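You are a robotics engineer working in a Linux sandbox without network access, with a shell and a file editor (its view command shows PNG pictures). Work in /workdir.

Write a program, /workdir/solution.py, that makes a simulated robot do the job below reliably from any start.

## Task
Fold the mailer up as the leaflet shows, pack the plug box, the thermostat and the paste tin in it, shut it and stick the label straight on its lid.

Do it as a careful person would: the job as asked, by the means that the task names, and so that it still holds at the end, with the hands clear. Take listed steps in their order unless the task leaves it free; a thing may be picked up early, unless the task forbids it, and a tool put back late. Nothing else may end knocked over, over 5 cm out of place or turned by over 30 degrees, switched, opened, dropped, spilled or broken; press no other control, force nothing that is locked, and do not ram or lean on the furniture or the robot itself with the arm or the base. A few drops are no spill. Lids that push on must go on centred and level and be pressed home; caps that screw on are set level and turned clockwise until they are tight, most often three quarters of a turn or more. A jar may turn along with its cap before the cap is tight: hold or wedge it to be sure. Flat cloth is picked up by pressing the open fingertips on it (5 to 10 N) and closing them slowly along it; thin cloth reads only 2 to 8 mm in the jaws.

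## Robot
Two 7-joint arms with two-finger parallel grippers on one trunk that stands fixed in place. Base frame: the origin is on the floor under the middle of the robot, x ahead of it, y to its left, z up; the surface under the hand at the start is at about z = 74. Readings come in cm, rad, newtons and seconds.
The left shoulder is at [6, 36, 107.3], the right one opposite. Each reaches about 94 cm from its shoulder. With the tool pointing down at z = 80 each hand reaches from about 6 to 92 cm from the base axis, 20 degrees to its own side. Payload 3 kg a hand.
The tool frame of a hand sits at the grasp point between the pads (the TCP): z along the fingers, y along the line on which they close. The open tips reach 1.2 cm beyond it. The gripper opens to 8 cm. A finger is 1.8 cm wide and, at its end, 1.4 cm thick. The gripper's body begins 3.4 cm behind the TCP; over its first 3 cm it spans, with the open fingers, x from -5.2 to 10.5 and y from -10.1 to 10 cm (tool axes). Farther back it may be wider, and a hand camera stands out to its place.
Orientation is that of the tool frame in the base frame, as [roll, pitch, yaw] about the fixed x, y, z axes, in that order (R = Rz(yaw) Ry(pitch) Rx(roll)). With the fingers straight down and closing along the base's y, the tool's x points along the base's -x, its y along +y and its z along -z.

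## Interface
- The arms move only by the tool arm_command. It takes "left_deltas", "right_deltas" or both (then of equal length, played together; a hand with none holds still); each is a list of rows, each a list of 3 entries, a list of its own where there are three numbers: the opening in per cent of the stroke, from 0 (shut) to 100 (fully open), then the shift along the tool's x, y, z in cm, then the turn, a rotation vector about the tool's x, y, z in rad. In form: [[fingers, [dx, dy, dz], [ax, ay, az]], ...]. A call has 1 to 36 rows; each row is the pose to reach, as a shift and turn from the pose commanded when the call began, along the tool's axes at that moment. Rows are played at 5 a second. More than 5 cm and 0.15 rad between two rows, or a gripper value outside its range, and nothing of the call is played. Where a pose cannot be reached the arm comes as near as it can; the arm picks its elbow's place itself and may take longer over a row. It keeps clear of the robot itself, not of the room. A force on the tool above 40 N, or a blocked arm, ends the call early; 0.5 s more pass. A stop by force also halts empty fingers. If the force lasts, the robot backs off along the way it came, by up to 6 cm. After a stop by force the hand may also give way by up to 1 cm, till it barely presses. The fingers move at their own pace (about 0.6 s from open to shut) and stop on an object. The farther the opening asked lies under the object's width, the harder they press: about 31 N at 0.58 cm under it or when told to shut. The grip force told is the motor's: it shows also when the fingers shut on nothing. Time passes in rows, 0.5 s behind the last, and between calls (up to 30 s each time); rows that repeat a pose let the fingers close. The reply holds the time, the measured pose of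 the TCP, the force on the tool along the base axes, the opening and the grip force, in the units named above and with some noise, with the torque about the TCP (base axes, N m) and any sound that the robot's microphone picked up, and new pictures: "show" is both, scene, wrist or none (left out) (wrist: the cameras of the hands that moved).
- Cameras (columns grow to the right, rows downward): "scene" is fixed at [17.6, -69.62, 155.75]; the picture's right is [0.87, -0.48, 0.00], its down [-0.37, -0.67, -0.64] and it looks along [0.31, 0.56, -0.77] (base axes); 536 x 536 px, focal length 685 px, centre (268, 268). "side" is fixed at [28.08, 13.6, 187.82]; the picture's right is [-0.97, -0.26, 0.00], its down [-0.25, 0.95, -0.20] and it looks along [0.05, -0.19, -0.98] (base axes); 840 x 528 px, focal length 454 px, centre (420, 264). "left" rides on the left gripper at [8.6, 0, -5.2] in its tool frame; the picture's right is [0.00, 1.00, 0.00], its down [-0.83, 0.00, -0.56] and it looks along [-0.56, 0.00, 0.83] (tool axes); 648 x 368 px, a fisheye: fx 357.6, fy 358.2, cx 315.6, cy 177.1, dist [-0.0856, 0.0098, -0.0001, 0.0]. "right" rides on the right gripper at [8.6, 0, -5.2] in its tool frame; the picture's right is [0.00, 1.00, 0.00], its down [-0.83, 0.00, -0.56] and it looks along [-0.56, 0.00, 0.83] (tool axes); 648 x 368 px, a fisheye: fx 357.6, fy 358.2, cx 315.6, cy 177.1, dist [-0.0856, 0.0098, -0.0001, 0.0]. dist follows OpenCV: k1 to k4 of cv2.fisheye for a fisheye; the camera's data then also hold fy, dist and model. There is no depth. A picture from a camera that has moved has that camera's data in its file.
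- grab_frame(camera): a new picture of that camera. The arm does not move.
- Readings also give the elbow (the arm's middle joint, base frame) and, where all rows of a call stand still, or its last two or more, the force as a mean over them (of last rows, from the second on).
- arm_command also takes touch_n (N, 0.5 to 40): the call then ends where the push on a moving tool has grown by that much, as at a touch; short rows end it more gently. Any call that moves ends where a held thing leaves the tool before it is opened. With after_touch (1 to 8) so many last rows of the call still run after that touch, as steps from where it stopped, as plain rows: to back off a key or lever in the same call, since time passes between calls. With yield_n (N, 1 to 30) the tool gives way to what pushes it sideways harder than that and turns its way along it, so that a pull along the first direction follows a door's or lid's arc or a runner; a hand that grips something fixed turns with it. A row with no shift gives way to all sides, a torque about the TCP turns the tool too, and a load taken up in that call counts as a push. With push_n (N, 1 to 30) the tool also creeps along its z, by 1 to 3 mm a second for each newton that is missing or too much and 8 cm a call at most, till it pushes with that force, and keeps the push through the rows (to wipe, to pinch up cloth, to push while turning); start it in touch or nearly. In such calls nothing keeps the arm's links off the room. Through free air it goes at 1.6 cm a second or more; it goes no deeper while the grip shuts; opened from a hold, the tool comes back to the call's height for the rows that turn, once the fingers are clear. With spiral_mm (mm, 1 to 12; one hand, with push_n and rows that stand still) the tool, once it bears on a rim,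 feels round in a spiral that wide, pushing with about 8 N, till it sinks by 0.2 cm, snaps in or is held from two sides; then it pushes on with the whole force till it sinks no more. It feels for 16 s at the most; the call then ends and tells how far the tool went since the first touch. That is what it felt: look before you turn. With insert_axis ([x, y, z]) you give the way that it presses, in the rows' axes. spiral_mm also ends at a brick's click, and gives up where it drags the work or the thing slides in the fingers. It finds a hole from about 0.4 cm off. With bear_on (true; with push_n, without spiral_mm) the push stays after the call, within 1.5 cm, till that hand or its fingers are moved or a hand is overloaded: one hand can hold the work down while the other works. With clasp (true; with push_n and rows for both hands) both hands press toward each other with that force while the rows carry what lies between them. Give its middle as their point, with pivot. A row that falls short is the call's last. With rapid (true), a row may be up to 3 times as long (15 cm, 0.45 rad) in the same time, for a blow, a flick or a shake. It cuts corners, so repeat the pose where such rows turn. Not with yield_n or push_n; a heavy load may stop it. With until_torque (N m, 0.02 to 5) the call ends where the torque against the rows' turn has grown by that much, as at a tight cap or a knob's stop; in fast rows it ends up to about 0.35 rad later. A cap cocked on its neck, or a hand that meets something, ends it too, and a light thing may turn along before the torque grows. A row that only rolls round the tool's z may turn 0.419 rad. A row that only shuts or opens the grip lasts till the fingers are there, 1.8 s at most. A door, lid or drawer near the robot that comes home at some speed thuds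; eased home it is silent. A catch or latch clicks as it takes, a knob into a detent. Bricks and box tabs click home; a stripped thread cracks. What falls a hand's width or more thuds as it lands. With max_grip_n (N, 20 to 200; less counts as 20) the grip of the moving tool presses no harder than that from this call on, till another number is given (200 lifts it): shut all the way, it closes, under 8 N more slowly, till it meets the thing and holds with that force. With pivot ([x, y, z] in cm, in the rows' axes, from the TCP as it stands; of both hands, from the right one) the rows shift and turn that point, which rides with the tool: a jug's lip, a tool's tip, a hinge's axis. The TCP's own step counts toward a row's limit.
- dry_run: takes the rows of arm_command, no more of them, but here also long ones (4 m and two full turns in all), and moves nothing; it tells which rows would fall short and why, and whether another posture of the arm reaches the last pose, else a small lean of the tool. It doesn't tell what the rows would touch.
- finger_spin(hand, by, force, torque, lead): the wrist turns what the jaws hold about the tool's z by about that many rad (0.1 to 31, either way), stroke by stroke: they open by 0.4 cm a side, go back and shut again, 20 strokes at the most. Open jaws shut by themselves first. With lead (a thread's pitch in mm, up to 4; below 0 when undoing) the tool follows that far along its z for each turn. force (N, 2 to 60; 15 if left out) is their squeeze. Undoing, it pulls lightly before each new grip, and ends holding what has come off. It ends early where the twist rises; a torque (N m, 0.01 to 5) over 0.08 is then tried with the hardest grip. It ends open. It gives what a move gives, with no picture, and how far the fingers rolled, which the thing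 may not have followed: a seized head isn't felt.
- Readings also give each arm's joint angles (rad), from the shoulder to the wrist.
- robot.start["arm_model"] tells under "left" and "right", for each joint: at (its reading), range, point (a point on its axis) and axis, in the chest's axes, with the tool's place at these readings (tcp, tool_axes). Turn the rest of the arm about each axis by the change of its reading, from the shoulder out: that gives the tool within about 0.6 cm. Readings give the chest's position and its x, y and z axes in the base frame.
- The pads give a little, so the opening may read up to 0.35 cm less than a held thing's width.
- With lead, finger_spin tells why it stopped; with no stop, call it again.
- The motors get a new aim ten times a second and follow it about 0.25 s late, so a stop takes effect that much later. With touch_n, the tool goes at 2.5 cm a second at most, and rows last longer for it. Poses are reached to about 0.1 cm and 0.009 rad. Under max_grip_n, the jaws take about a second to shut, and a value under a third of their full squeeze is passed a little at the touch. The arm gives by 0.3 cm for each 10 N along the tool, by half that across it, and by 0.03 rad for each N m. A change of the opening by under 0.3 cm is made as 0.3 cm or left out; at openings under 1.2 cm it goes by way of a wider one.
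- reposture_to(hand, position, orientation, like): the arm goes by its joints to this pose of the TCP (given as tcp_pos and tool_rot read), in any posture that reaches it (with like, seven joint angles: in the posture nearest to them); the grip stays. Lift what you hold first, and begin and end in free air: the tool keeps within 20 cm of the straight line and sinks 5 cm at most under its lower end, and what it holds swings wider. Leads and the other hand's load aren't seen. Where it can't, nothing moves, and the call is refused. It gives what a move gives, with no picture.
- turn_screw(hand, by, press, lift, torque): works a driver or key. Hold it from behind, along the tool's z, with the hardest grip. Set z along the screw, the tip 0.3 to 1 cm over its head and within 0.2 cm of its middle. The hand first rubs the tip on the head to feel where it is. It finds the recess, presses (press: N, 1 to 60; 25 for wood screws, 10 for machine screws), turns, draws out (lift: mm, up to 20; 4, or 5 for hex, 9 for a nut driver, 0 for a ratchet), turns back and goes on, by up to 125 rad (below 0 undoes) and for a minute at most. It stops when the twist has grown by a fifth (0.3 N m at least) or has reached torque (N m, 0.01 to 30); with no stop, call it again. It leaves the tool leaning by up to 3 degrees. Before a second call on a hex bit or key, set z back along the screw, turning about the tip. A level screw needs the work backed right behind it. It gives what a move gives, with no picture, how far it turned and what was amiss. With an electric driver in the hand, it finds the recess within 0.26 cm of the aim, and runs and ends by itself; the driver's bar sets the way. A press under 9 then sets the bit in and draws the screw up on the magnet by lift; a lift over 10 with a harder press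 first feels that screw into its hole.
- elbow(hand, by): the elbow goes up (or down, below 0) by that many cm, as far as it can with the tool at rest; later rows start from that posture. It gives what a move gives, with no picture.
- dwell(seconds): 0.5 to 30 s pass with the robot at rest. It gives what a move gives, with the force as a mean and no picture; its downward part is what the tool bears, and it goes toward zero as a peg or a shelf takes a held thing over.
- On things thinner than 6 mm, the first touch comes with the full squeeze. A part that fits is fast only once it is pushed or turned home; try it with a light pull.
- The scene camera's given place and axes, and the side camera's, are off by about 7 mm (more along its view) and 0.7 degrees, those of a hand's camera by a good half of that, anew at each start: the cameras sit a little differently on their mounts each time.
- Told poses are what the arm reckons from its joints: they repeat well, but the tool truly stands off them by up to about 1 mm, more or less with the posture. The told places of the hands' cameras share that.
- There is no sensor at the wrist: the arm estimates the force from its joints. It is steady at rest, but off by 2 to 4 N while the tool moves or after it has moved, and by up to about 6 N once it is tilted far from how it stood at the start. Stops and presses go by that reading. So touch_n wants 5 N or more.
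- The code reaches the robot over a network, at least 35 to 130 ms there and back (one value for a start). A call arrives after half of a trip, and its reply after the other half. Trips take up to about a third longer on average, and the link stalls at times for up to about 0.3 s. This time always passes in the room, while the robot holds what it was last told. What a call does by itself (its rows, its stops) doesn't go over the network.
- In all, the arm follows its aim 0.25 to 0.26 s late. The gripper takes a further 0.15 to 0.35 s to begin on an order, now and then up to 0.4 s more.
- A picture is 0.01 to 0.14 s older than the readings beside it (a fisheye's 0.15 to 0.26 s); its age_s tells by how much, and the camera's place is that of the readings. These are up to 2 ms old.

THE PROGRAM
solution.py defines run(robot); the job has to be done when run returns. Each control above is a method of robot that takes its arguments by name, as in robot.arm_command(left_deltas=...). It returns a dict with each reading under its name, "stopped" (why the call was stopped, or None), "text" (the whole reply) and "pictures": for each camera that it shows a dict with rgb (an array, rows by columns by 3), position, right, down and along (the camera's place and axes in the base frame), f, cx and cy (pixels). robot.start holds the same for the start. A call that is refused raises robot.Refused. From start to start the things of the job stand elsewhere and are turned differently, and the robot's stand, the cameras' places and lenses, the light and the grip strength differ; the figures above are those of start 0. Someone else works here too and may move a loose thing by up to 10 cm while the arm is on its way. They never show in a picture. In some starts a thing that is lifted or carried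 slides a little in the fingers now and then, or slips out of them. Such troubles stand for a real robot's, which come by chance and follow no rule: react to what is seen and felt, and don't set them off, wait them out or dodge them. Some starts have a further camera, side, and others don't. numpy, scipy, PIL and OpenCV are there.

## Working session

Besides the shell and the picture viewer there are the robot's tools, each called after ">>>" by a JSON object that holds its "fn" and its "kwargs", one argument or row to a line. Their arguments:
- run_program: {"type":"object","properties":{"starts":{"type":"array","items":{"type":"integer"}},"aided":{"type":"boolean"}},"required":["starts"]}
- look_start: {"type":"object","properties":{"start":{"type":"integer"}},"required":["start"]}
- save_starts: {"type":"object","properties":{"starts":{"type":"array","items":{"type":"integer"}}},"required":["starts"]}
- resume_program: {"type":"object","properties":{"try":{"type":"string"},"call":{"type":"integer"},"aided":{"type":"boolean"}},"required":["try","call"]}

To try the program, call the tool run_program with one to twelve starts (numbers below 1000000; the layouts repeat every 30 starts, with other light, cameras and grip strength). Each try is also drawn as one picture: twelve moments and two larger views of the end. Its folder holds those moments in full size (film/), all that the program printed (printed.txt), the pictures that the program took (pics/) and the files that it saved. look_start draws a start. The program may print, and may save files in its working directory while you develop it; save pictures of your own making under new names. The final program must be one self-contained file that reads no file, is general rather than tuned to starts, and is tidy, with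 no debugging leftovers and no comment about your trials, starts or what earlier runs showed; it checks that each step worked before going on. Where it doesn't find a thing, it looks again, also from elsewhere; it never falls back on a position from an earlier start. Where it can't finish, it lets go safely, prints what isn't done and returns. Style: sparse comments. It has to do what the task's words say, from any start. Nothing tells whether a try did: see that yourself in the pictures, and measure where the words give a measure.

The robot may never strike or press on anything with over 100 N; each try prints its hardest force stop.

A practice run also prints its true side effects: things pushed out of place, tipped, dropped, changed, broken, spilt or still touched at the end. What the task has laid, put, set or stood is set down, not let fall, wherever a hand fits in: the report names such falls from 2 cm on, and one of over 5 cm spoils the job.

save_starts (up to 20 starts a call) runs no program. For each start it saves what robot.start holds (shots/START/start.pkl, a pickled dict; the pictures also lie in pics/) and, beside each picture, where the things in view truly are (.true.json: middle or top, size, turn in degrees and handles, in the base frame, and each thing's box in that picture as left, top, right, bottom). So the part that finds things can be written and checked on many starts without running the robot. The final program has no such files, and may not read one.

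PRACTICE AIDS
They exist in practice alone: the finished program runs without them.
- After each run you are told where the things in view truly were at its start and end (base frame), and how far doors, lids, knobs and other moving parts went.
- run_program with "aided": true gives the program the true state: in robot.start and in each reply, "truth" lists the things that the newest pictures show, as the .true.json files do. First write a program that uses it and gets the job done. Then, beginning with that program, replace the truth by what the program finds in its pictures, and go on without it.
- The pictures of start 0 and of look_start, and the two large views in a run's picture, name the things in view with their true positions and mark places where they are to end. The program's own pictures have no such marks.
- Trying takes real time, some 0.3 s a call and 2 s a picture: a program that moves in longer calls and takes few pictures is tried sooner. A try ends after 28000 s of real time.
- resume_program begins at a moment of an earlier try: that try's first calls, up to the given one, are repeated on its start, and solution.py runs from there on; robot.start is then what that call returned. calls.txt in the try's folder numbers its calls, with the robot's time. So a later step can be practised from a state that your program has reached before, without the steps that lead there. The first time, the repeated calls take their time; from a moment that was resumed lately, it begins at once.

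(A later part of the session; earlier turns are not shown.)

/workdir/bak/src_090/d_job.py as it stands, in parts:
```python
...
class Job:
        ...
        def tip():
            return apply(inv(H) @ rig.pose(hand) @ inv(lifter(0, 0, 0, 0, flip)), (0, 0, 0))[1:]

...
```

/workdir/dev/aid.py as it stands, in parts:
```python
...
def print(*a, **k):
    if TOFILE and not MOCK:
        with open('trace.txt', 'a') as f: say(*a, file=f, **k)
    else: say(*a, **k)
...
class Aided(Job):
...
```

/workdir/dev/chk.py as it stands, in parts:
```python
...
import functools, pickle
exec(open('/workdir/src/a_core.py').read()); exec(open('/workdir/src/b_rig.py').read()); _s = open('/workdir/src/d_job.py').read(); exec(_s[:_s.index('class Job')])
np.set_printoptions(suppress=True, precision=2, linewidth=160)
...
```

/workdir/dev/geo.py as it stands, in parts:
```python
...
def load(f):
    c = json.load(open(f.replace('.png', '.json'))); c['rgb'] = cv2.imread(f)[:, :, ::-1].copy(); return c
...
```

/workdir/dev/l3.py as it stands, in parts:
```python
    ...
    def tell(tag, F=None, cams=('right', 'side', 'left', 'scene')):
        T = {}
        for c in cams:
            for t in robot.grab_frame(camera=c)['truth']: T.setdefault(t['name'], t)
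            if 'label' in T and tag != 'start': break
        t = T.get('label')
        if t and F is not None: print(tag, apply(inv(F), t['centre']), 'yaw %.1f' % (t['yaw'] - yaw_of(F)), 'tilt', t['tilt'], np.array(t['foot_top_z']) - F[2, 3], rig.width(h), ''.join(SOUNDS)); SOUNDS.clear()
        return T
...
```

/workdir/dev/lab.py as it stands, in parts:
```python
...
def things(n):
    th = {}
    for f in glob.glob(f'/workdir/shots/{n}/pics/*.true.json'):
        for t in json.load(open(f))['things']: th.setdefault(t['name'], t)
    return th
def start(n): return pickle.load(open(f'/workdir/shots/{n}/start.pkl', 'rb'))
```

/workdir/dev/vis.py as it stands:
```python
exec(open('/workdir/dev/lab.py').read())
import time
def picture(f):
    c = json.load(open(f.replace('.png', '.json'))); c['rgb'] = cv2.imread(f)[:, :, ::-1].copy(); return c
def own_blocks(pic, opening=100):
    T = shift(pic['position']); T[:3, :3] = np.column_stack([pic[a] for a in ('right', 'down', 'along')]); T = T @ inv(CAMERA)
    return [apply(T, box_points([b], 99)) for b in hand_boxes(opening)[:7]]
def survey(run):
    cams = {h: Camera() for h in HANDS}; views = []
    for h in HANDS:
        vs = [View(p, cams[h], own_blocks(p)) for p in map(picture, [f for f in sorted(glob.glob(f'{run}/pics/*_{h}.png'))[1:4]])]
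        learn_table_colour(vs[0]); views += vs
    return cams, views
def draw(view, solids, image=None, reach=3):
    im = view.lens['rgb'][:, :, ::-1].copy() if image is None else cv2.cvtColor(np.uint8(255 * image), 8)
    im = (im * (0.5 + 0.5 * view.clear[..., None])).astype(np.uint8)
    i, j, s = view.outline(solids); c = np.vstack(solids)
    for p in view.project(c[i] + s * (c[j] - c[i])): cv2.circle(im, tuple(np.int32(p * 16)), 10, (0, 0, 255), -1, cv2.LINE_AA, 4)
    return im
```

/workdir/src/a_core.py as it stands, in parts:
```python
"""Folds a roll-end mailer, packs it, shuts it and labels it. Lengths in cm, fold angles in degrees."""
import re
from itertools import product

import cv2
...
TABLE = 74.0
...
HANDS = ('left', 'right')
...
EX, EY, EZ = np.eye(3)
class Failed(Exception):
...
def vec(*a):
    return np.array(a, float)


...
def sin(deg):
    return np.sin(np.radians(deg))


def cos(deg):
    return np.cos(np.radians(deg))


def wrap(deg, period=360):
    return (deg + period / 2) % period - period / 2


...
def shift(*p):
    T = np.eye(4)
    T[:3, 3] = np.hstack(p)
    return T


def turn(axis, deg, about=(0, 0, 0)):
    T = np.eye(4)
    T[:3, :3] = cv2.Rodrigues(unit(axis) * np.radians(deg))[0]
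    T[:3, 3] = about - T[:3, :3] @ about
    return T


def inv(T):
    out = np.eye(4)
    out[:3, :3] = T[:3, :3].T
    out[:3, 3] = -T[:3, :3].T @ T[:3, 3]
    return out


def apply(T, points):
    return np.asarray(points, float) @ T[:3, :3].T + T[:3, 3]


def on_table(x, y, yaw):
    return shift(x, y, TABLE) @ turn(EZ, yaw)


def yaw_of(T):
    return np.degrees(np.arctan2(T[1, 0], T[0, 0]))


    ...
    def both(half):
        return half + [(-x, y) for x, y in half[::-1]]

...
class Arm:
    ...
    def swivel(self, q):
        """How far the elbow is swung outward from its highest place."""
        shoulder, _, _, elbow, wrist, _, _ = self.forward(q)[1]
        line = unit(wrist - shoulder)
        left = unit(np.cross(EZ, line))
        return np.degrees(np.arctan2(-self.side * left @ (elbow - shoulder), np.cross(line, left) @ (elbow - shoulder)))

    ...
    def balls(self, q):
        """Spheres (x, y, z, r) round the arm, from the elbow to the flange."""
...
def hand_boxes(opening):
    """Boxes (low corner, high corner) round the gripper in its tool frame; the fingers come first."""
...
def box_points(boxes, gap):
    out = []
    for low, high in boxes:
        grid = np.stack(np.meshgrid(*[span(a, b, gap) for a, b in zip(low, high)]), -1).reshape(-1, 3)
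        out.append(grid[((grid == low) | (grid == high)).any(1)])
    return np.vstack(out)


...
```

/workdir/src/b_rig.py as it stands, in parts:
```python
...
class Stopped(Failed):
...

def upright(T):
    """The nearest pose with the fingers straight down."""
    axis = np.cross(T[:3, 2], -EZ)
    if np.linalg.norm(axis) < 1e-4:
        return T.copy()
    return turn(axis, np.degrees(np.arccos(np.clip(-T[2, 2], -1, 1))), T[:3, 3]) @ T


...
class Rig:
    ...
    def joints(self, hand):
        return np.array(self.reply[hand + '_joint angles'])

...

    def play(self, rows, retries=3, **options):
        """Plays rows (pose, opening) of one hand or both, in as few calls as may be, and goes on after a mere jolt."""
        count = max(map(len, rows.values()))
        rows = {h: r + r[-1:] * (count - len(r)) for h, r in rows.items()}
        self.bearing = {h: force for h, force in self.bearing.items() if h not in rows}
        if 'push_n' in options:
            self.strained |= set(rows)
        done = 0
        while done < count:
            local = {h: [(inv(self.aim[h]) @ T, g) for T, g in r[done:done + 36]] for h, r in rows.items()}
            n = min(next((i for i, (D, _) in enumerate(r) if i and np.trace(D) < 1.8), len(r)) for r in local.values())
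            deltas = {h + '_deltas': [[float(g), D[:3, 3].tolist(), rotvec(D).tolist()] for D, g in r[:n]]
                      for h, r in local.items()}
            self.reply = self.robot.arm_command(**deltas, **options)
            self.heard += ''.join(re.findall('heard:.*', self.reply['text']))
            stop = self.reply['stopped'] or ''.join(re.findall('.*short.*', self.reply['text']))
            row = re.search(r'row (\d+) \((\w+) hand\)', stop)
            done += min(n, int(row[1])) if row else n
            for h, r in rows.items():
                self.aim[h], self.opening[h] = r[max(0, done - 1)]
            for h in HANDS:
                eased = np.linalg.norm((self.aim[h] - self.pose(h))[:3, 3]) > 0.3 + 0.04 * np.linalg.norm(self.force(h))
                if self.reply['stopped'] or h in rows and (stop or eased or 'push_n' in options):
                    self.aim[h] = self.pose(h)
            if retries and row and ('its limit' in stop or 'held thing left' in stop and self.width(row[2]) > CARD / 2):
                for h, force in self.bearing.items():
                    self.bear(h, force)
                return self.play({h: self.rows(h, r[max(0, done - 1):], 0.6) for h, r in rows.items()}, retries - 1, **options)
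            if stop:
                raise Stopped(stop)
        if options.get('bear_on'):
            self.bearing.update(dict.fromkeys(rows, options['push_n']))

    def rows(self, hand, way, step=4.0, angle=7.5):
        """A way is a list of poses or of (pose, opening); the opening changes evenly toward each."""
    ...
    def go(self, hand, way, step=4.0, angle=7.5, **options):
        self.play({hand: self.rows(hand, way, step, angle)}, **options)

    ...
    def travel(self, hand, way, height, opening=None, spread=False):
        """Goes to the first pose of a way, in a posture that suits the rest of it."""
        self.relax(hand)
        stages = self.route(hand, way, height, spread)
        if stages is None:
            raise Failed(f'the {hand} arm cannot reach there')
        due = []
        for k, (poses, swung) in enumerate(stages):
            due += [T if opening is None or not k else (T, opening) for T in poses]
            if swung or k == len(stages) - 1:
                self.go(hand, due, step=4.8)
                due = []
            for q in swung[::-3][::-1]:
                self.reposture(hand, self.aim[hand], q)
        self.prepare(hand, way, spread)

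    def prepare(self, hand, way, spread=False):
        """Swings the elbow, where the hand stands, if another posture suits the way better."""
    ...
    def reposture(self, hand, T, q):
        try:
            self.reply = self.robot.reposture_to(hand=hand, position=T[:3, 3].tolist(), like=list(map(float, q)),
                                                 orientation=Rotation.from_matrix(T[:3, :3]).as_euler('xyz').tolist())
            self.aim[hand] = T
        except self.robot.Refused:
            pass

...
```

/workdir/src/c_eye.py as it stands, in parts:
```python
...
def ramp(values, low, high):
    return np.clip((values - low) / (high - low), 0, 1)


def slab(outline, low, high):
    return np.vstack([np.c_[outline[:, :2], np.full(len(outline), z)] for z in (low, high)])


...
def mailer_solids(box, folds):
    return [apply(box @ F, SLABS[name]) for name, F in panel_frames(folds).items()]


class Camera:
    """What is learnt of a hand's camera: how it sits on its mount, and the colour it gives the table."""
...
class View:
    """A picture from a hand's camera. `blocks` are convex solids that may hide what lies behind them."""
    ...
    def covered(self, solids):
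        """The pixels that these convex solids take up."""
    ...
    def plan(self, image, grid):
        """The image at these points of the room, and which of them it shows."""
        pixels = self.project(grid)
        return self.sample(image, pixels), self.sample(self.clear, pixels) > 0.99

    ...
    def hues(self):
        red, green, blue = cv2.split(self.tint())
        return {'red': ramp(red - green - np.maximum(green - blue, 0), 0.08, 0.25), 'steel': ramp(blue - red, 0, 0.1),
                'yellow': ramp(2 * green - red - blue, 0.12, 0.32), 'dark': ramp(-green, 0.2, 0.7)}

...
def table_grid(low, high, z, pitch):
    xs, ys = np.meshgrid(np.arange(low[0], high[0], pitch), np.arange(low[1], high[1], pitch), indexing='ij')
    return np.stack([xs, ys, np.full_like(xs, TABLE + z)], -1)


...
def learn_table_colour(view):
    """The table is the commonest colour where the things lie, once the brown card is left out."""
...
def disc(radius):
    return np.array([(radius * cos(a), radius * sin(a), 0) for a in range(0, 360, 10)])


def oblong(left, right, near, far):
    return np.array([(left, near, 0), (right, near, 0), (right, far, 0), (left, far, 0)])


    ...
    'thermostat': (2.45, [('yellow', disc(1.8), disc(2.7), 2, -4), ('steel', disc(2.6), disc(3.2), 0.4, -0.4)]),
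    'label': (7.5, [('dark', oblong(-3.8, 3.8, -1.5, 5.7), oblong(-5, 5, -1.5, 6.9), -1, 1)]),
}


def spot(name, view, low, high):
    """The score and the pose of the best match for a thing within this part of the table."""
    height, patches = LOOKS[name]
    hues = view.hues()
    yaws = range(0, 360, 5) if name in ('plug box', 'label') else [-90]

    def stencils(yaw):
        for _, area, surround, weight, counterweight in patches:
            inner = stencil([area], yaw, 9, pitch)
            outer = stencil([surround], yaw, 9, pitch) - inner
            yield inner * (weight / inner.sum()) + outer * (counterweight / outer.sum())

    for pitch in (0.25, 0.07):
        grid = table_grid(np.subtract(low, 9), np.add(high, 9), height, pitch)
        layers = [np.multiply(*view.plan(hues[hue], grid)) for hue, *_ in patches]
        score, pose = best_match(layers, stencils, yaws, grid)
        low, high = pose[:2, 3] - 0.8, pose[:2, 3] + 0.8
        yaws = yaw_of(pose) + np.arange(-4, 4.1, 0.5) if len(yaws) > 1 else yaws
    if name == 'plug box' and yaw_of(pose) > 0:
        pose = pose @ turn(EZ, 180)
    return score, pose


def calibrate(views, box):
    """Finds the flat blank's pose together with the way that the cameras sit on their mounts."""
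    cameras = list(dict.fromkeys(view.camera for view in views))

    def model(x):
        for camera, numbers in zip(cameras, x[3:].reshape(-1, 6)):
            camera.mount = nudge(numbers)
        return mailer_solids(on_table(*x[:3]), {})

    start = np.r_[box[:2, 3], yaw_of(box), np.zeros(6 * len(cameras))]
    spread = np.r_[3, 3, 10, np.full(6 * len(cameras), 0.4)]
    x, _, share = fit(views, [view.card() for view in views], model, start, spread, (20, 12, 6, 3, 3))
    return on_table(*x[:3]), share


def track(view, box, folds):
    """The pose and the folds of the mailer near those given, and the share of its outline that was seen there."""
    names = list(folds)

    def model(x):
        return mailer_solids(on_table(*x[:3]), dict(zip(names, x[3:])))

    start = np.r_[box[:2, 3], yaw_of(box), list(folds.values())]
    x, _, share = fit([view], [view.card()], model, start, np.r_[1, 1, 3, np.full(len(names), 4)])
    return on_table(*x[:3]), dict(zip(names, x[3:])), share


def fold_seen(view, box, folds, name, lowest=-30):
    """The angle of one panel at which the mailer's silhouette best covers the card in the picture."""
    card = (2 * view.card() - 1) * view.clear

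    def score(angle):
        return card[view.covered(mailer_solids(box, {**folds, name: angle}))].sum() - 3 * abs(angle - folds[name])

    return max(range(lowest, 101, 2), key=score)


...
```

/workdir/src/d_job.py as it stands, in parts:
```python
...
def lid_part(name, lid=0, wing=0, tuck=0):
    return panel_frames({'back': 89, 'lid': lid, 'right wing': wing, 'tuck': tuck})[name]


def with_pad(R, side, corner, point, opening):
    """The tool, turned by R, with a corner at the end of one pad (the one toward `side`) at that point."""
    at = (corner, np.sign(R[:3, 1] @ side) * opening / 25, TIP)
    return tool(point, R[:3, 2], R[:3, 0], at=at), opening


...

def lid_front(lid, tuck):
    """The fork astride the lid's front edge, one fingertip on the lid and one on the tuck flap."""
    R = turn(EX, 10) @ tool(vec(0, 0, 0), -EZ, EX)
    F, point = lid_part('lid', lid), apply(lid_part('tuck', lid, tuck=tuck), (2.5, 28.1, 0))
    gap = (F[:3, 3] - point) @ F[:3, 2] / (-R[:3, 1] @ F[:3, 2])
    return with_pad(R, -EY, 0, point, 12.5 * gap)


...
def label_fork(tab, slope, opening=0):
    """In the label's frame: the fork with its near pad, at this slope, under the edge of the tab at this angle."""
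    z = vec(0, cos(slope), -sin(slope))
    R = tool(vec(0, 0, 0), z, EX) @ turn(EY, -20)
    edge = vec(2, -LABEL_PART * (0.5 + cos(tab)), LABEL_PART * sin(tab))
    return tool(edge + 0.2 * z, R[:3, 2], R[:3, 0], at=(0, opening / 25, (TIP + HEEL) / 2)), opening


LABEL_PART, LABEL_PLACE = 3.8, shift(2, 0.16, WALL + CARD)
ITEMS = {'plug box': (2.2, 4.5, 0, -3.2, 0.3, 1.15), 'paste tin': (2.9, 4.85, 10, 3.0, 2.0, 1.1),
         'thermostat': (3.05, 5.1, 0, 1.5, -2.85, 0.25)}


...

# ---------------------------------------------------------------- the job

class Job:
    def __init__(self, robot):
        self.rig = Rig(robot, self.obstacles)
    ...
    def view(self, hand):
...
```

View /workdir/pics/a.png

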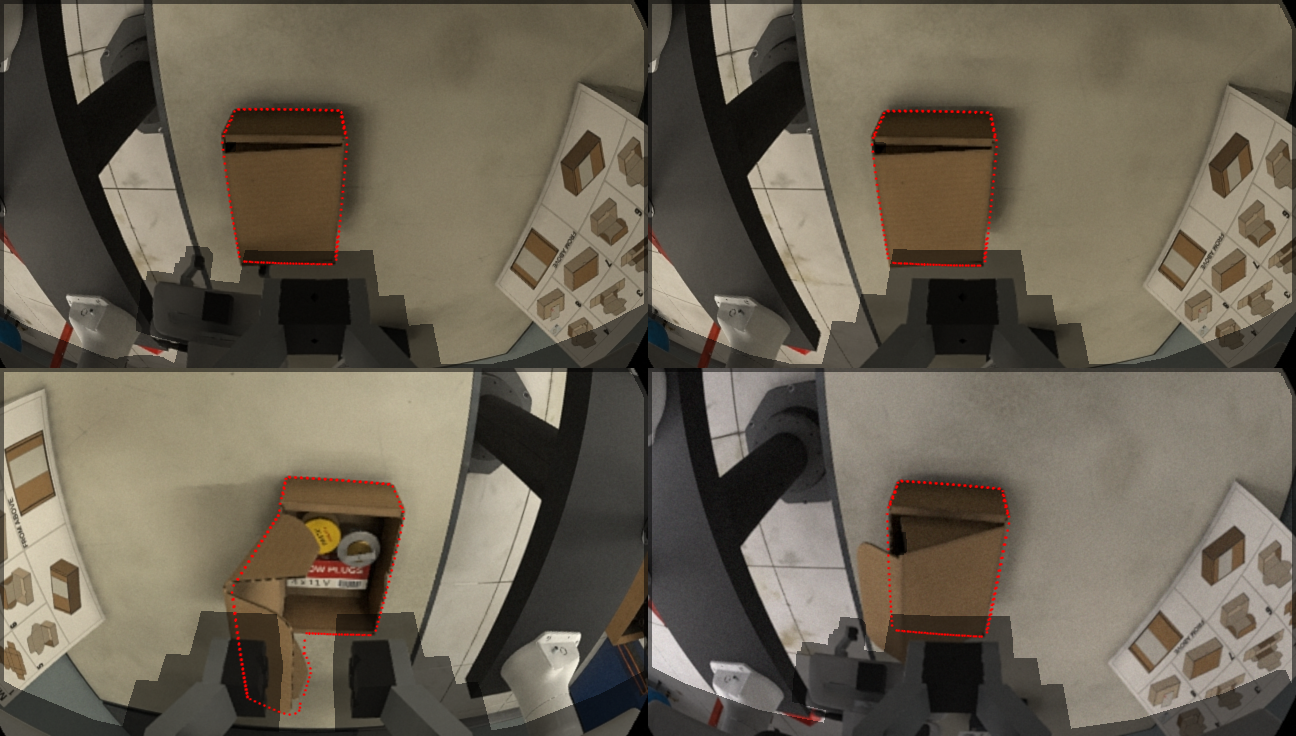

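```bash
cd /workdir; tail -12 runs/104_start37/calls.txt | cut -c1-260; tail -5 runs/104_start37/trace.txt | cut -c1-250; echo; tail -8 runs/104_start33/calls.txt | cut -c1-260; tail -4 runs/104_start33/trace.txt | cut -c1-250; ARMS=3 TRACE=fold_front_ear ./all q1 3
```

```text
417 774.4 s arm_command
418 775.5 s dwell
419 775.6 s grab_frame
420 776.6 s arm_command
421 780.0 s arm_command
422 781.7 s arm_command
423 783.1 s arm_command
424 784.7 s arm_command
425 784.8 s grab_frame
426 784.9 s grab_frame
427 785.0 s grab_frame
428 785.1 s grab_frame
L11: box [50.4 13.5] -91.7 z-0.05 t0 |   moved -0.3 0.4 0.2 err -0.18 0.18 0.2 share 0.99 left back ear:90/82
L12: box [50.4 13.5] -91.7 z-0.05 t0 |   moved -0.2 0.2 0.2 err -0.19 0.16 0.1 share 0.99 left back ear:90/82
L13: box [50.7 13.4] -90.6 z-0.05 t0 |   moved -0.3 -0.1 -1.0 err -0.18 0.09 0.4 share 0.98 left back ear:90/82
STOP stopped in row 5 (left hand): the held thing left the tool; the commanded pose is now the measured o
end: box [50.7 13.4] -90.6 z-0.05 t0 |LBE=90 <heard: thud>

243 450.5 s grab_frame
244 450.8 s grab_frame
245 450.8 s grab_frame
246 450.9 s grab_frame
247 451.0 s grab_frame
248 452.4 s arm_command
249 455.7 s arm_command
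250 455.8 s grab_frame
L3: box [45.3 16.1] -90.0 z0.05 t0 |LBE=81   moved 0.1 0.2 0.4 err 0.07 0.15 0.1 share 1.00
L4: box [45.5 16.1] -90.0 z0.05 t0 |front=82 LO=25   moved 0.1 -0.1 0.1 err -0.01 0.06 0.0 share 0.97
STOP right hand out of reach, approached as far as the arm can: row 13 (row 13: the arm would meet the ot
end: box [45.5 16.1] -90.0 z0.05 t0 |front=90 LO=20 | l [-7.3  -6.08  6.04] F[ 1 -1 -1] w0.26 | r [14.   -6.95 19.73] F[ 0 -1  0] w0.00
fold_front_ear/bend_front ['right'] 24.4 [-1.6  1.2  2.   2.4 -1.   1.6 -0.7] 74 [ 0.2  0.6  0.6  2.2 -0.7  0.4 -0.2] 21
fold_up/fold_front_ear ['left'] 15.0 [-2.   1.1  1.5  2.9 -1.3  0.8  0.8] 64 [ 0.2  0.6  0.6  2.2 -0.7  0.4 -0.2] 21
fold_up/fold_front_ear ['left'] 12.8 [-1.5  1.3  1.1  2.7 -1.6  0.6  1.2] 70 [ 0.2  0.6  0.6  2.2 -0.7  0.4 -0.2] 21
fold_up/fold_front_ear ['left'] 12.8 [-1.6  1.2  1.1  2.7 -1.5  0.7  0.9] 66 [ 0.2  0.6  0.6  2.2 -0.7  0.4 -0.2] 21
fold_up/fold_front_ear ['left'] 17.6 [-1.8  1.2  1.4  2.8 -1.3  0.8  0.9] 66 [ 0.2  0.6  0.6  2.2 -0.7  0.4 -0.2] 21
fold_front_ear/bend_front ['left'] 14.5 [-0.   0.2  0.4  2.8  0.8  0.1 -1.9] 4 [-0.2  0.   0.9  2.1 -0.   1.1 -0.9] 0
fold_up/fold_front_ear ['right'] 5.1 [-0.   0.2  0.4  2.8  0.8  0.1 -1.9] 4 [ 0.1  0.3  0.8  2.6 -0.   0.1  0.8] 11
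fold_up/fold_front_ear ['right'] 8.8 [-0.   0.2  0.4  2.8  0.8  0.1 -1.9] 4 [ 0.3  0.7  0.5  2.3 -0.1 -0.1  0.9] 18
fold_up/fold_front_ear ['right'] 8.8 [-0.   0.2  0.4  2.8  0.8  0.1 -1.9] 4 [ 0.2  0.6  0.5  2.4 -0.1 -0.1  0.8] 17
fold_up/fold_front_ear ['right'] 10.8 [-0.   0.2  0.4  2.8  0.8  0.1 -1.9] 4 [-0.   0.4  0.8  2.5 -0.1  0.   0.9] 16
3 =45,17 t890 438 c | roll_side/latch_side: r:UNREACH 0.0 | shut/fold_wing: arms 2.3 | take_label/peel_label: r:UNREACH 0.0 r:feeder -1.0
```

```bash
cd /workdir; cat > dev/w2.py <<'EOF'

def run(robot):
    print(robot.start['text'][:900]); J = Aided(robot); rig = J.rig
    A, B = (rig.arms[h].balls(rig.joints(h)) for h in HANDS); g = np.linalg.norm(A[:, None, :3] - B[:, :3], axis=2) - A[:, 3:] - B[:, 3]
    print(g.min(), np.unravel_index(g.argmin(), g.shape), [(rig.joints(h), rig.arms[h].swivel(rig.joints(h))) for h in HANDS])
EOF
./rs w2
```

```text
(no output)
```

>>> {"fn": "resume_program", "kwargs": {
  "try": "104_start33",
  "call": 249,
  "aided": true
}}

```text
start 33: the program ran to its end; ended at 456 s after 0 calls; force stops 0; side effects: order box front is still touched; picture: runs/107_start33/film.png
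truly, at the start (base frame, cm): mailer middle [52.7, 0.7, 74.1], turned 9.0 degrees; plug box middle [54.3, 43.4, 74.9], turned -24.0 degrees; mailer inside top [52.7, 1.1, 74.3], turned 9.0 degrees; thermostat middle [61.4, 26.5, 76.2], turned 38.0 degrees; paste tin middle [41.7, 37.3, 75.2], turned -172.0 degrees; label middle [47.3, -29.0, 81.5], turned -81.0 degrees; mailer tuck flap middle [48.5, 27.9, 74.2], turned to -0.0 degrees (shut 90.0, open 0.0); mailer left front ear middle [42.5, -10.3, 74.1], turned to -0.0 degrees (shut 90.0, open 0.0); mailer left outer wall middle [40.3, -1.3, 74.1], turned to 0.0 degrees (shut 90.0, open 0.0); mailer right lid wing middle [60.3, 20.8, 74.2], turned to 0.0 degrees (shut 90.0, open 0.0); mailer left wall top middle [36.7, -1.8, 74.1], turned to 0.0 degrees (shut 90.0, open 0.0); mailer left inner wall middle [33.2, -2.4, 74.1], turned to 0.0 degrees (shut 90.0, open 0.0); mailer lid middle [49.9, 19.1, 74.2], turned to 0.0 degrees (shut 90.0, open 0.0); mailer front wall middle [54.2, -8.6, 74.1], turned to 0.0 degrees (shut 90.0, open 0.0); mailer left back ear middle [39.7, 8.0, 74.1], turned to 0.0 degrees (shut 90.0, open 0.0); label feeder middle [49.9, -28.6, 77.7], turned -81.0 degrees
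truly, at the end (base frame, cm): mailer middle [45.5, 16.1, 74.2], turned -90.0 degrees; plug box middle [54.0, 59.7, 74.9], turned 0.0 degrees; mailer inside top [45.9, 16.1, 74.3], turned -90.0 degrees; thermostat middle [64.0, 59.9, 76.2], turned 38.0 degrees; paste tin middle [42.0, 59.8, 75.2], turned -172.0 degrees; label middle [47.3, -29.0, 81.5], turned -81.0 degrees; mailer left front ear middle [42.1, 25.4, 77.3], turned to 83.1 degrees (shut 90.0, open 0.0); mailer front wall middle [39.4, 16.1, 77.4], turned to 90.3 degrees (shut 90.0, open 0.0); mailer left outer wall middle [45.5, 28.5, 75.3], turned to 19.9 degrees (shut 90.0, open 0.0); mailer left wall top middle [45.5, 31.9, 76.5], turned to 1.2 degrees (shut 90.0, open 0.0); mailer left inner wall middle [45.5, 35.2, 77.8], turned to 1.2 degrees (shut 90.0, open 0.0); mailer left back ear middle [54.8, 25.6, 76.9], turned to 81.1 degrees (shut 90.0, open 0.0); mailer right front ear middle [39.4, 4.4, 77.3], turned to -1.0 degrees (shut 90.0, open 0.0); mailer back wall middle [54.9, 16.1, 74.2], turned to 0.2 degrees (shut 90.0, open 0.0); mailer right outer wall middle [45.6, 3.5, 74.2], turned to 0.3 degrees (shut 90.0, open 0.0); mailer right wall top middle [45.6, -0.1, 74.2], turned to 0.1 degrees (shut 90.0, open 0.0)
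truly, parts that move: mailer tuck flap turns from 90 (shut) to 0 (open) degrees: -0 at the start, -0 to 0.1 on the way, 0.1 at the end; mailer left front ear turns from 90 (shut) to 0 (open) degrees: -0 at the start, -4.1 to 142.9 on the way, 83.1 at the end; mailer left outer wall turns from 90 (shut) to 0 (open) degrees: 0 at the start, 0 to 57.2 on the way, 19.9 at the end; mailer right lid wing turns from 90 (shut) to 0 (open) degrees: 0 at the start, 0 to 0.2 on the way, 0.2 at the end; mailer left wall top turns from 90 (shut) to 0 (open) degrees: 0 at the start, 0 to 9.9 on the way, 1.2 at the end; mailer left inner wall turns from 90 (shut) to 0 (open) degrees: 0 at the start, 0 to 8.9 on the way, 1.2 at the end; mailer lid turns from 90 (shut) to 0 (open) degrees: 0 at the start, 0 to 0 on the way, -0 at the end; mailer front wall turns from 90 (shut) to 0 (open) degrees: 0 at the start, 0 to 136.7 on the way, 90.3 at the end
clock: 455.7
left_tcp_pos: [39.42, 23.39, 80.06]
left_tool_rot: [-3.127, 0.173, 1.574]
left_wrist_force: [-0.9, -0.6, -0.6]
left_torque: [0.1, -0.16, 0.02]
left_grip_width: 0.26
left_grasp_force: 40.5
left_joint angles: [0.049, 0.161, 0.372, 2.813, 0.719, 0.159, -1.864]
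left_elbow: [18.5, 32.41, 137.3]
right_tcp_pos: [38.56, 2.1, 93.76]
right_tool_rot: [-3.137, 0.003, -2.955]
right_wrist_force: [-0.9, 0.2, -0.2]
right_torque: [-0.03, -0.26, 0.17]
right_grip_width: 0.0
right_grasp_force: 31.4
right_joint angles: [0.361, 0.068, 0.503, 2.375, -0.059, 0.707, 0.721]
right_elbow: [13.41, -29.01, 138.29]
right hand out of reach, approached as far as the arm can: row 13 (row 13: the arm would meet the other arm; short by 0.7 cm and 0.052 rad)
right joints allow a turn about the tool's z of: [1.047, 0.0]
chest position: [0.03, 0.01, 107.29]
chest axes: [[1.0, 0.0, -0.0001], [0.0, 1.0, 0.0], [0.00
6.6349009226528715 (np.int64(7), np.int64(11)) [(array([ 0.05,  0.16,  0.37,  2.81,  0.72,  0.16, -1.86]), np.float64(3.429604713779003)), (array([ 0.36,  0.07,  0.5 ,  2.38, -0.06,  0.71,  0.72]), np.float64(1.9185830312043468))]
```

```bash
cd /workdir; ls runs/104_start37/pics | tail -12 | tr '\n' ' '; ls runs/104_start37/film | tr '\n' ' '; python - <<'EOF'
import cv2, glob, numpy as np
f = sorted(glob.glob('runs/104_start37/pics/*_left.png'))
print(f[-8:])
ims = [cv2.imread(x) for x in (f[-1], f[-2], f[-5], f[-8])]
cv2.imwrite('pics/a.png', np.vstack([np.hstack(ims[i:i + 2]) for i in range(0, len(ims), 2)]))
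EOF
```

```text
459_left.json 459_left.png 462_left.json 462_left.png 468_side.json 468_side.png 469_scene.json 469_scene.png 470_left.json 470_left.png 471_right.json 471_right.png 00_0s.png 01_75s.png 02_123s.png 03_219s.png 04_341s.png 05_430s.png 06_495s.png 07_529s.png 08_628s.png 09_736s.png 10_770s.png 11_785s.png ['runs/104_start37/pics/439_left.png', 'runs/104_start37/pics/442_left.png', 'runs/104_start37/pics/454_left.png', 'runs/104_start37/pics/455_left.png', 'runs/104_start37/pics/456_left.png', 'runs/104_start37/pics/459_left.png', 'runs/104_start37/pics/462_left.png', 'runs/104_start37/pics/470_left.png']
```

View /workdir/pics/a.png

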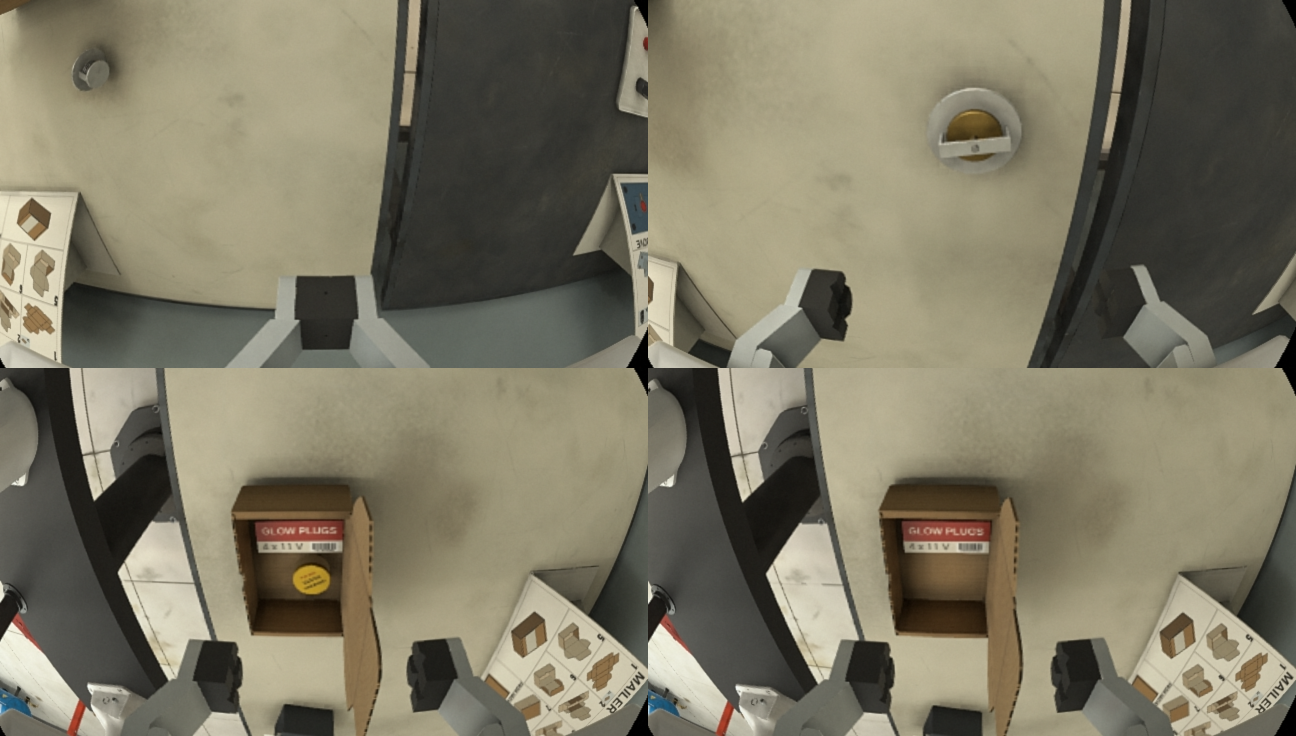

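```bash
cd /workdir; python - <<'EOF'
p='src/c_eye.py'; s=open(p).read()
s=s.replace('''def calibrate(views, box):''','''def spot_fallen(view, low, high, known):
    """The pose of the largest patch that is neither table nor card nor one of the known solids, or None."""
    hues, grid = view.hues(), table_grid(low, high, 1.8, 0.2)
    strange = np.max([hues[hue] for hue in ('red', 'yellow', 'steel')], 0) * ~view.covered(known)
    patches = np.uint8(np.multiply(*view.plan(strange, grid)) > 0.4)
    for operation, size in ((cv2.MORPH_CLOSE, 5), (cv2.MORPH_OPEN, 7)):
        patches = cv2.morphologyEx(patches, operation, np.ones((size, size), np.uint8))
    outlines = [np.float32(grid[c[:, 0, 1], c[:, 0, 0], :2])
                for c in cv2.findContours(patches, cv2.RETR_EXTERNAL, cv2.CHAIN_APPROX_NONE)[0]]
    outlines = [outline for outline in outlines if 5 < cv2.contourArea(outline) < 75]
    if not outlines:
        return None
    middle, (a, b), yaw = cv2.minAreaRect(max(outlines, key=cv2.contourArea))
    return on_table(*middle, wrap(yaw + 90 * (a > b) + 90, 180) - 90)


def calibrate(views, box):''')
open(p,'w').write(s)
EOF
./mk q1; cat > dev/fs3.py <<'EOF'
exec(open('/workdir/dev/vis.py').read())
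import pickle, sys
for run in sorted(glob.glob('runs/104_*')):
    L = pickle.load(open(f'{run}/log.pkl', 'rb')); out = []
    for k in (11, 12, 13, 14):
        if k >= len(L): continue
        e = L[k]; c = Camera(); c.mount, c.table = e['cams'][e['hand']]; v = View(e['lens'], c, e['blocks'])
        r = [spot(n, v, e['box'][:2, 3] - 6, e['box'][:2, 3] + 6) for n in ITEMS]
        out.append(' '.join('%.2f' % s for s, T in r) + (' %s' % apply(inv(e['box']), r[k - 12][1][:3, 3])[:2].round(1) if k > 11 else ''))
    print(run[-2:], ' | '.join(out))
e = pickle.load(open('runs/104_start37/log.pkl', 'rb'))[13]; c = Camera(); c.mount, c.table = e['cams']['left']
for f in ('470', '462'):
    p = picture(f'runs/104_start37/pics/{f}_left.png'); v = View(p, c, own_blocks(p))
    T = spot_fallen(v, (e['near'] + 2, -20), (e['near'] + 46, e['left'] - 2), mailer_solids(e['box'], e['folds'])); print(T[:2, 3], yaw_of(T), [(spot(n, v, T[:2, 3] - 5, T[:2, 3] + 5)[0], spot(n, v, T[:2, 3] - 5, T[:2, 3] + 5)[1][:2, 3]) for n in ITEMS])
    print([(t['name'], t['centre']) for t in json.load(open(f'runs/104_start37/pics/{f}_left.json')).get('truth', [])][:3])
for n in range(0, 30, 3):
    th = things(n); p = picture(f'shots/{n}/pics/000_left.png'); c = Camera(); v = View(p, c, own_blocks(p)); learn_table_colour(v); out = []
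    for name in ITEMS:
        m = vec(*th[name]['centre'][:2]); known = [apply(shift(*th[o]['centre'][:2], TABLE) @ turn(EZ, th[o]['yaw']), slab(oblong(-5.8, 5.8, -2.8, 2.8) if o == 'plug box' else disc(3.2), 0, 3)) for o in ITEMS if o != name]
        T = spot_fallen(v, m - 9, m + 9, known); out.append('None' if T is None else '%s %.0f' % ((T[:2, 3] - m).round(1), wrap(yaw_of(T) - th[name]['yaw'] - 90, 180)))
    print(n, out)
EOF
python dev/fs3.py
```

```text
30 0.00 0.01 0.01 | 0.60 0.01 0.08 [-3.   0.2] | 0.59 0.67 0.09 [3.2 1.9] | 0.58 0.68 0.38 [ 1.9 -3.2]
31 0.00 0.01 0.01 | 0.61 0.00 0.09 [-3.1  0.4] | 0.62 0.66 0.09 [3.1 2.1] | 0.60 0.66 0.44 [ 1.7 -3. ]
32 0.03 0.02 0.02 | 0.65 0.02 0.10 [-3.   0.6] | 0.65 0.67 0.10 [3.  2.1] | 0.64 0.67 0.44 [ 1.6 -3.1]
33 
35 0.00 0.01 0.02 | 0.63 0.00 0.08 [-3.2  0.2] | 0.60 0.65 0.08 [2.9 2. ] | 0.56 0.67 0.34 [ 1.8 -3.1]
36 0.01 0.02 0.07 | 0.55 0.01 0.07 [-2.9  0.2] | 0.55 0.67 0.07 [3.2 1.9] | 0.54 0.67 0.33 [ 2. -3.]
37 0.01 0.00 0.01 | 0.61 0.01 0.08 [-3.1  0.3] | 0.62 0.65 0.09 [3.1 1.8]
38 0.06 0.02 0.04 | 0.68 0.00 0.10 [-3.   0.4] | 0.64 0.64 0.09 [3.5 1.9] | 0.58 0.68 0.58 [ 2.1 -3.2]
[69.  19.1] -180.0 [(np.float32(0.08779726), array([71. , 18.9])), (np.float32(0.0), array([63.16, 13.26])), (np.float32(0.16391875), array([69.03, 19.15]))]
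[]
[70.5 46.5] -90.0 [(np.float32(0.087731995), array([70.75, 46.04])), (np.float32(0.1819435), array([69.5 , 46.35])), (np.float32(0.8764692), array([70.11, 46.5 ]))]
[]
0 ['[7.8 1.3] -20', '[-3.4  0.7] -81', 'None']
3 ['[ 0.1 -0.4] 0', 'None', '[ 0.5 -0. ] -38']
6 ['[1.6 0.2] 0', '[0.2 0.1] -77', 'None']
9 ['[-0.   0.4] 0', '[0.3 0.5] -8', '[ 1.4 -0.4] 11']
12 ['[-0.6  0.4] -4', '[-8.2 -0.1] -59', '[-0.2  0.6] -19']
15 ['[ 2.3 -0.3] 0', '[0.2 0.3] 13', '[-0.2  0.1] 20']
18 ['[-0.7 -0.1] -0', '[-0.5 -0.2] -64', '[-0.5 -0.4] 81']
21 ['None', '[-0.3 -0.2] -15', '[-0.1 -0.3] -31']
24 ['None', '[-0.1  0.3] -30', '[-0.1 -0. ] -71']
27 ['[-0.   0.1] -0', '[0.9 0.4] -47', '[6.8 2.4] -81']
```

```bash
cd /workdir; python - <<'EOF'
def sub(p, pairs):
    s = open(p).read()
    for a, b in pairs:
        assert s.count(a) == 1, (p, s.count(a), a[:60])
        s = s.replace(a, b)
    open(p, 'w').write(s)

sub('src/b_rig.py', [
('''def upright(T):''', '''class Slipped(Stopped):
    pass


def upright(T):'''),
('''    def play(self, rows, retries=3, **options):
        """Plays rows (pose, opening) of one hand or both, in as few calls as may be, and goes on after a mere jolt."""
''', '''    def play(self, rows, retries=3, slack=0.4, **options):
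        """Plays rows (pose, opening) of one hand or both. It goes on after a mere jolt, or rows short by less than `slack`."""
'''),
('''            stop = self.reply['stopped'] or ''.join(re.findall('.*short.*', self.reply['text']))
            row =''', '''            short = max(map(float, re.findall(r'short by ([\\d.]+) cm', self.reply['text'])), default=None)
            stop = self.reply['stopped'] or ('' if short is None else 'a pose was out of reach')
            row ='''),
('''                return self.play({h: self.rows(h, r[max(0, done - 1):], 0.6) for h, r in rows.items()}, retries - 1, **options)
            if stop:
                raise Stopped(stop)
''', '''                rest = {h: self.rows(h, r[max(0, done - 1):], 0.6) for h, r in rows.items()}
                return self.play(rest, retries - 1, slack, **options)
            if self.reply['stopped'] or stop and short > slack:
                raise (Slipped if 'held thing left' in stop else Stopped)(stop)
            if stop and done < count:
                return self.play({h: self.rows(h, r[done:]) for h, r in rows.items()}, retries, slack, **options)
'''),
('''                self.go(hand, due, step=4.8)
                due = []
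            for q in swung[::-3][::-1]:
                self.reposture(hand, self.aim[hand], q)
        self.prepare(hand, way, spread)
''', '''                self.go(hand, due, step=4.8, slack=3)
                due = []
            for q in swung[::-3][::-1]:
                self.reposture(hand, poses[-1], q)
        self.prepare(hand, way, spread)
'''),
])

sub('src/c_eye.py', [
('''                'yellow': ramp(2 * green - red - blue, 0.12, 0.32), 'dark': ramp(-green, 0.2, 0.7)}''',
 '''                'yellow': ramp(2 * green - red - blue, 0.12, 0.32), 'dark': ramp(-green, 0.2, 0.7), 'card': self.card()}'''),
('''    'label': (7.5, [('dark', oblong(-3.8, 3.8, -1.5, 5.7), oblong(-5, 5, -1.5, 6.9), -1, 1)]),
''', '''    'label': (7.5, [('dark', oblong(-3.8, 3.8, -1.5, 5.9), oblong(-5, 5, -1.5, 7.1), -1, 1)]),
    'stuck label': (6.8, [('card', oblong(-3.8, 3.8, -5.7, 5.7), oblong(-5, 5, -5.7, 5.7), -1, 1)]),
'''),
('''    yaws = range(0, 360, 5) if name in ('plug box', 'label') else [-90]''', '''    yaws = [-90] if name in ROUND else range(0, 360, 5)'''),
('''

def spot(name''', '''ROUND = 'paste tin', 'thermostat'


def spot(name'''),
('''    """The pose and the folds of the mailer near those given, and the share of its outline that was seen there."""''',
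 '''    """The share of the mailer's outline that is seen near this pose and these folds, and its pose there."""'''),
('''    return on_table(*x[:3]), dict(zip(names, x[3:])), share


def fold_seen(view, box, folds, name, lowest=-30):
    """The angle of one panel at which the mailer's silhouette best covers the card in the picture."""
    card = (2 * view.card() - 1) * view.clear

    def score(angle):
        return card[view.covered(mailer_solids(box, {**folds, name: angle}))].sum() - 3 * abs(angle - folds[name])

    return max(range(lowest, 101, 2), key=score)
''', '''    return share, on_table(*x[:3])


def coverage(view):
    """A score for a pose and folds of the mailer: how well its silhouette covers the card in the picture."""
    card = (2 * view.card() - 1) * view.clear
    return lambda box, folds: card[view.covered(mailer_solids(box, folds))].sum()


def spot_mailer(view, box, folds):
    """The mailer's pose, roughly, after it has been shifted from where it stood."""
    score = coverage(view)
    for step, reach, angles in ((4, 3, [0]), (2, 1, (-20, -10, 0, 10, 20)), (1, 1, (-4, 0, 4)), (0.6, 1, (-2, 0, 2))):
        moves = product(range(-reach, reach + 1), range(-reach, reach + 1), angles)
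        box = max([box @ shift(step * x, step * y, 0) @ turn(EZ, a) for x, y, a in moves], key=lambda B: score(B, folds))
    return box


def fold_seen(view, box, folds, name):
    """The angle of one panel that best agrees with the picture; the expected one where the picture cannot tell."""
    score = coverage(view)
    return max(range(-30, 101, 2), key=lambda angle: score(box, {**folds, name: angle}) - 3 * abs(angle - folds[name]))
'''),
])

s = open('src/d_job.py').read()
head, job = s.split('# ---------------------------------------------------------------- the job\n')
open('src/d_plan.py', 'w').write(head.rstrip('\n') + '\n')
open('src/e_job.py', 'w').write('\n\n# ---------------------------------------------------------------- the job\n' + job)
import os; os.remove('src/d_job.py')
sub('src/d_plan.py', [
('''def lid_front(lid, tuck):''', '''def lid_front(lid, tuck, reach):'''),
('''(2.5, 28.1, 0))
    gap =''', '''(2.5, 24.63 + reach, 0))
    gap ='''),
('''    return with_pad(R, -EY, 0, point, 12.5 * gap)''', '''    return with_pad(R, -EY, 0, point, min(100, 12.5 * gap))'''),
('''    edge = vec(2, -LABEL_PART * (0.5 + cos(tab)), LABEL_PART * sin(tab))''', '''    edge = vec(2, -0.15 - LABEL_PART * (0.5 + cos(tab)), LABEL_PART * sin(tab))'''),
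('''ITEMS = {'plug box': (2.2, 4.5, 0, -3.2, 0.3, 1.15), 'paste tin': (2.9, 4.85, 10, 3.0, 2.0, 1.1),
         'thermostat': (3.05, 5.1, 0, 1.5, -2.85, 0.25)}
''', '''
# The height and the width at which an item is gripped, the hand's lean, and where the hand lets it go in the mailer.
Item = namedtuple('Item', 'height width lean place')
ITEMS = {'plug box': Item(2.2, 4.5, 0, vec(-3.2, 0.3, 3.65)), 'paste tin': Item(2.9, 4.85, 10, vec(3, 2, 4.3)),
         'thermostat': Item(3.05, 5.1, 0, vec(1.5, -2.85, 3.6))}
'''),
])
sub('src/a_core.py', [('import re\n', 'import re\nfrom collections import namedtuple\n')])
EOF
./mk q1; cat > /tmp/t.py <<'EOF'
exec(open('/workdir/dev/vis.py').read())
for k in [(44,62,3.5),(44,66,3.5),(47,80,3.6),(50,95,3.8),(53,105,4.1),(56,115,4.4),(62,112,4.4),(68,107,4.3),(44,76,3.47),(51,95,3.47),(59,111,3.47),(69,106,3.47)]:
    T, g = lid_front(*k); F = lid_part('tuck', k[0], tuck=k[1]); apex = apply(F, (2.5, 24.63, 0)); tip = apply(F, (2.5, 30.6, 0))
    fing = apply(T, box_points(hand_boxes(g)[:6], 99))
    print(k, 'open %.0f' % g, 'apex in tool', apply(inv(T), apex).round(2), 'tip', tip[1:].round(2), 'lowest finger', fing[fing[:, 2].argmin()][1:].round(2))
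EOF
python /tmp/t.py; grep -ho 'w0\.0[0-9]' runs/104_*/trace.txt | sort | uniq -c
```

```text
(44, 62, 3.5) open 47 apex in tool [ 0.   -1.6   0.91] tip [-7.71 14.01] lowest finger [-6.75 14.4 ]
(44, 66, 3.5) open 49 apex in tool [ 0.   -1.5   0.67] tip [-7.6  13.61] lowest finger [-6.69 14.16]
(47, 80, 3.6) open 57 apex in tool [ 0.   -0.97 -0.36] tip [-7.27 11.58] lowest finger [-6.78 12.72]
(50, 95, 3.8) open 64 apex in tool [ 0.   -0.19 -1.42] tip [-6.41  9.77] lowest finger [-6.56 11.27]
(53, 105, 4.1) open 70 apex in tool [ 0.    0.56 -2.22] tip [-5.65  8.59] lowest finger [-6.34 10.06]
(56, 115, 4.4) open 74 apex in tool [ 0.    1.47 -2.91] tip [-4.73  7.67] lowest finger [-5.89  8.96]
(62, 112, 4.4) open 85 apex in tool [ 0.    2.12 -2.99] tip [-5.09  6.55] lowest finger [-6.33  7.86]
(68, 107, 4.3) open 99 apex in tool [ 0.    2.77 -2.91] tip [-5.54  5.41] lowest finger [-6.79  6.82]
(44, 76, 3.47) open 52 apex in tool [ 0.   -1.21  0.09] tip [-7.2  12.65] lowest finger [-6.44 13.61]
(51, 95, 3.47) open 59 apex in tool [ 0.   -0.09 -1.23] tip [-6.46  9.55] lowest finger [-6.45 11.34]
(59, 111, 3.47) open 64 apex in tool [ 0.    1.33 -2.02] tip [-5.18  7.17] lowest finger [-6.13  9.37]
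(69, 106, 3.47) open 83 apex in tool [ 0.    2.37 -2.12] tip [-5.62  5.22] lowest finger [-6.78  7.45]
     58 w0.00
      1 w0.08
```

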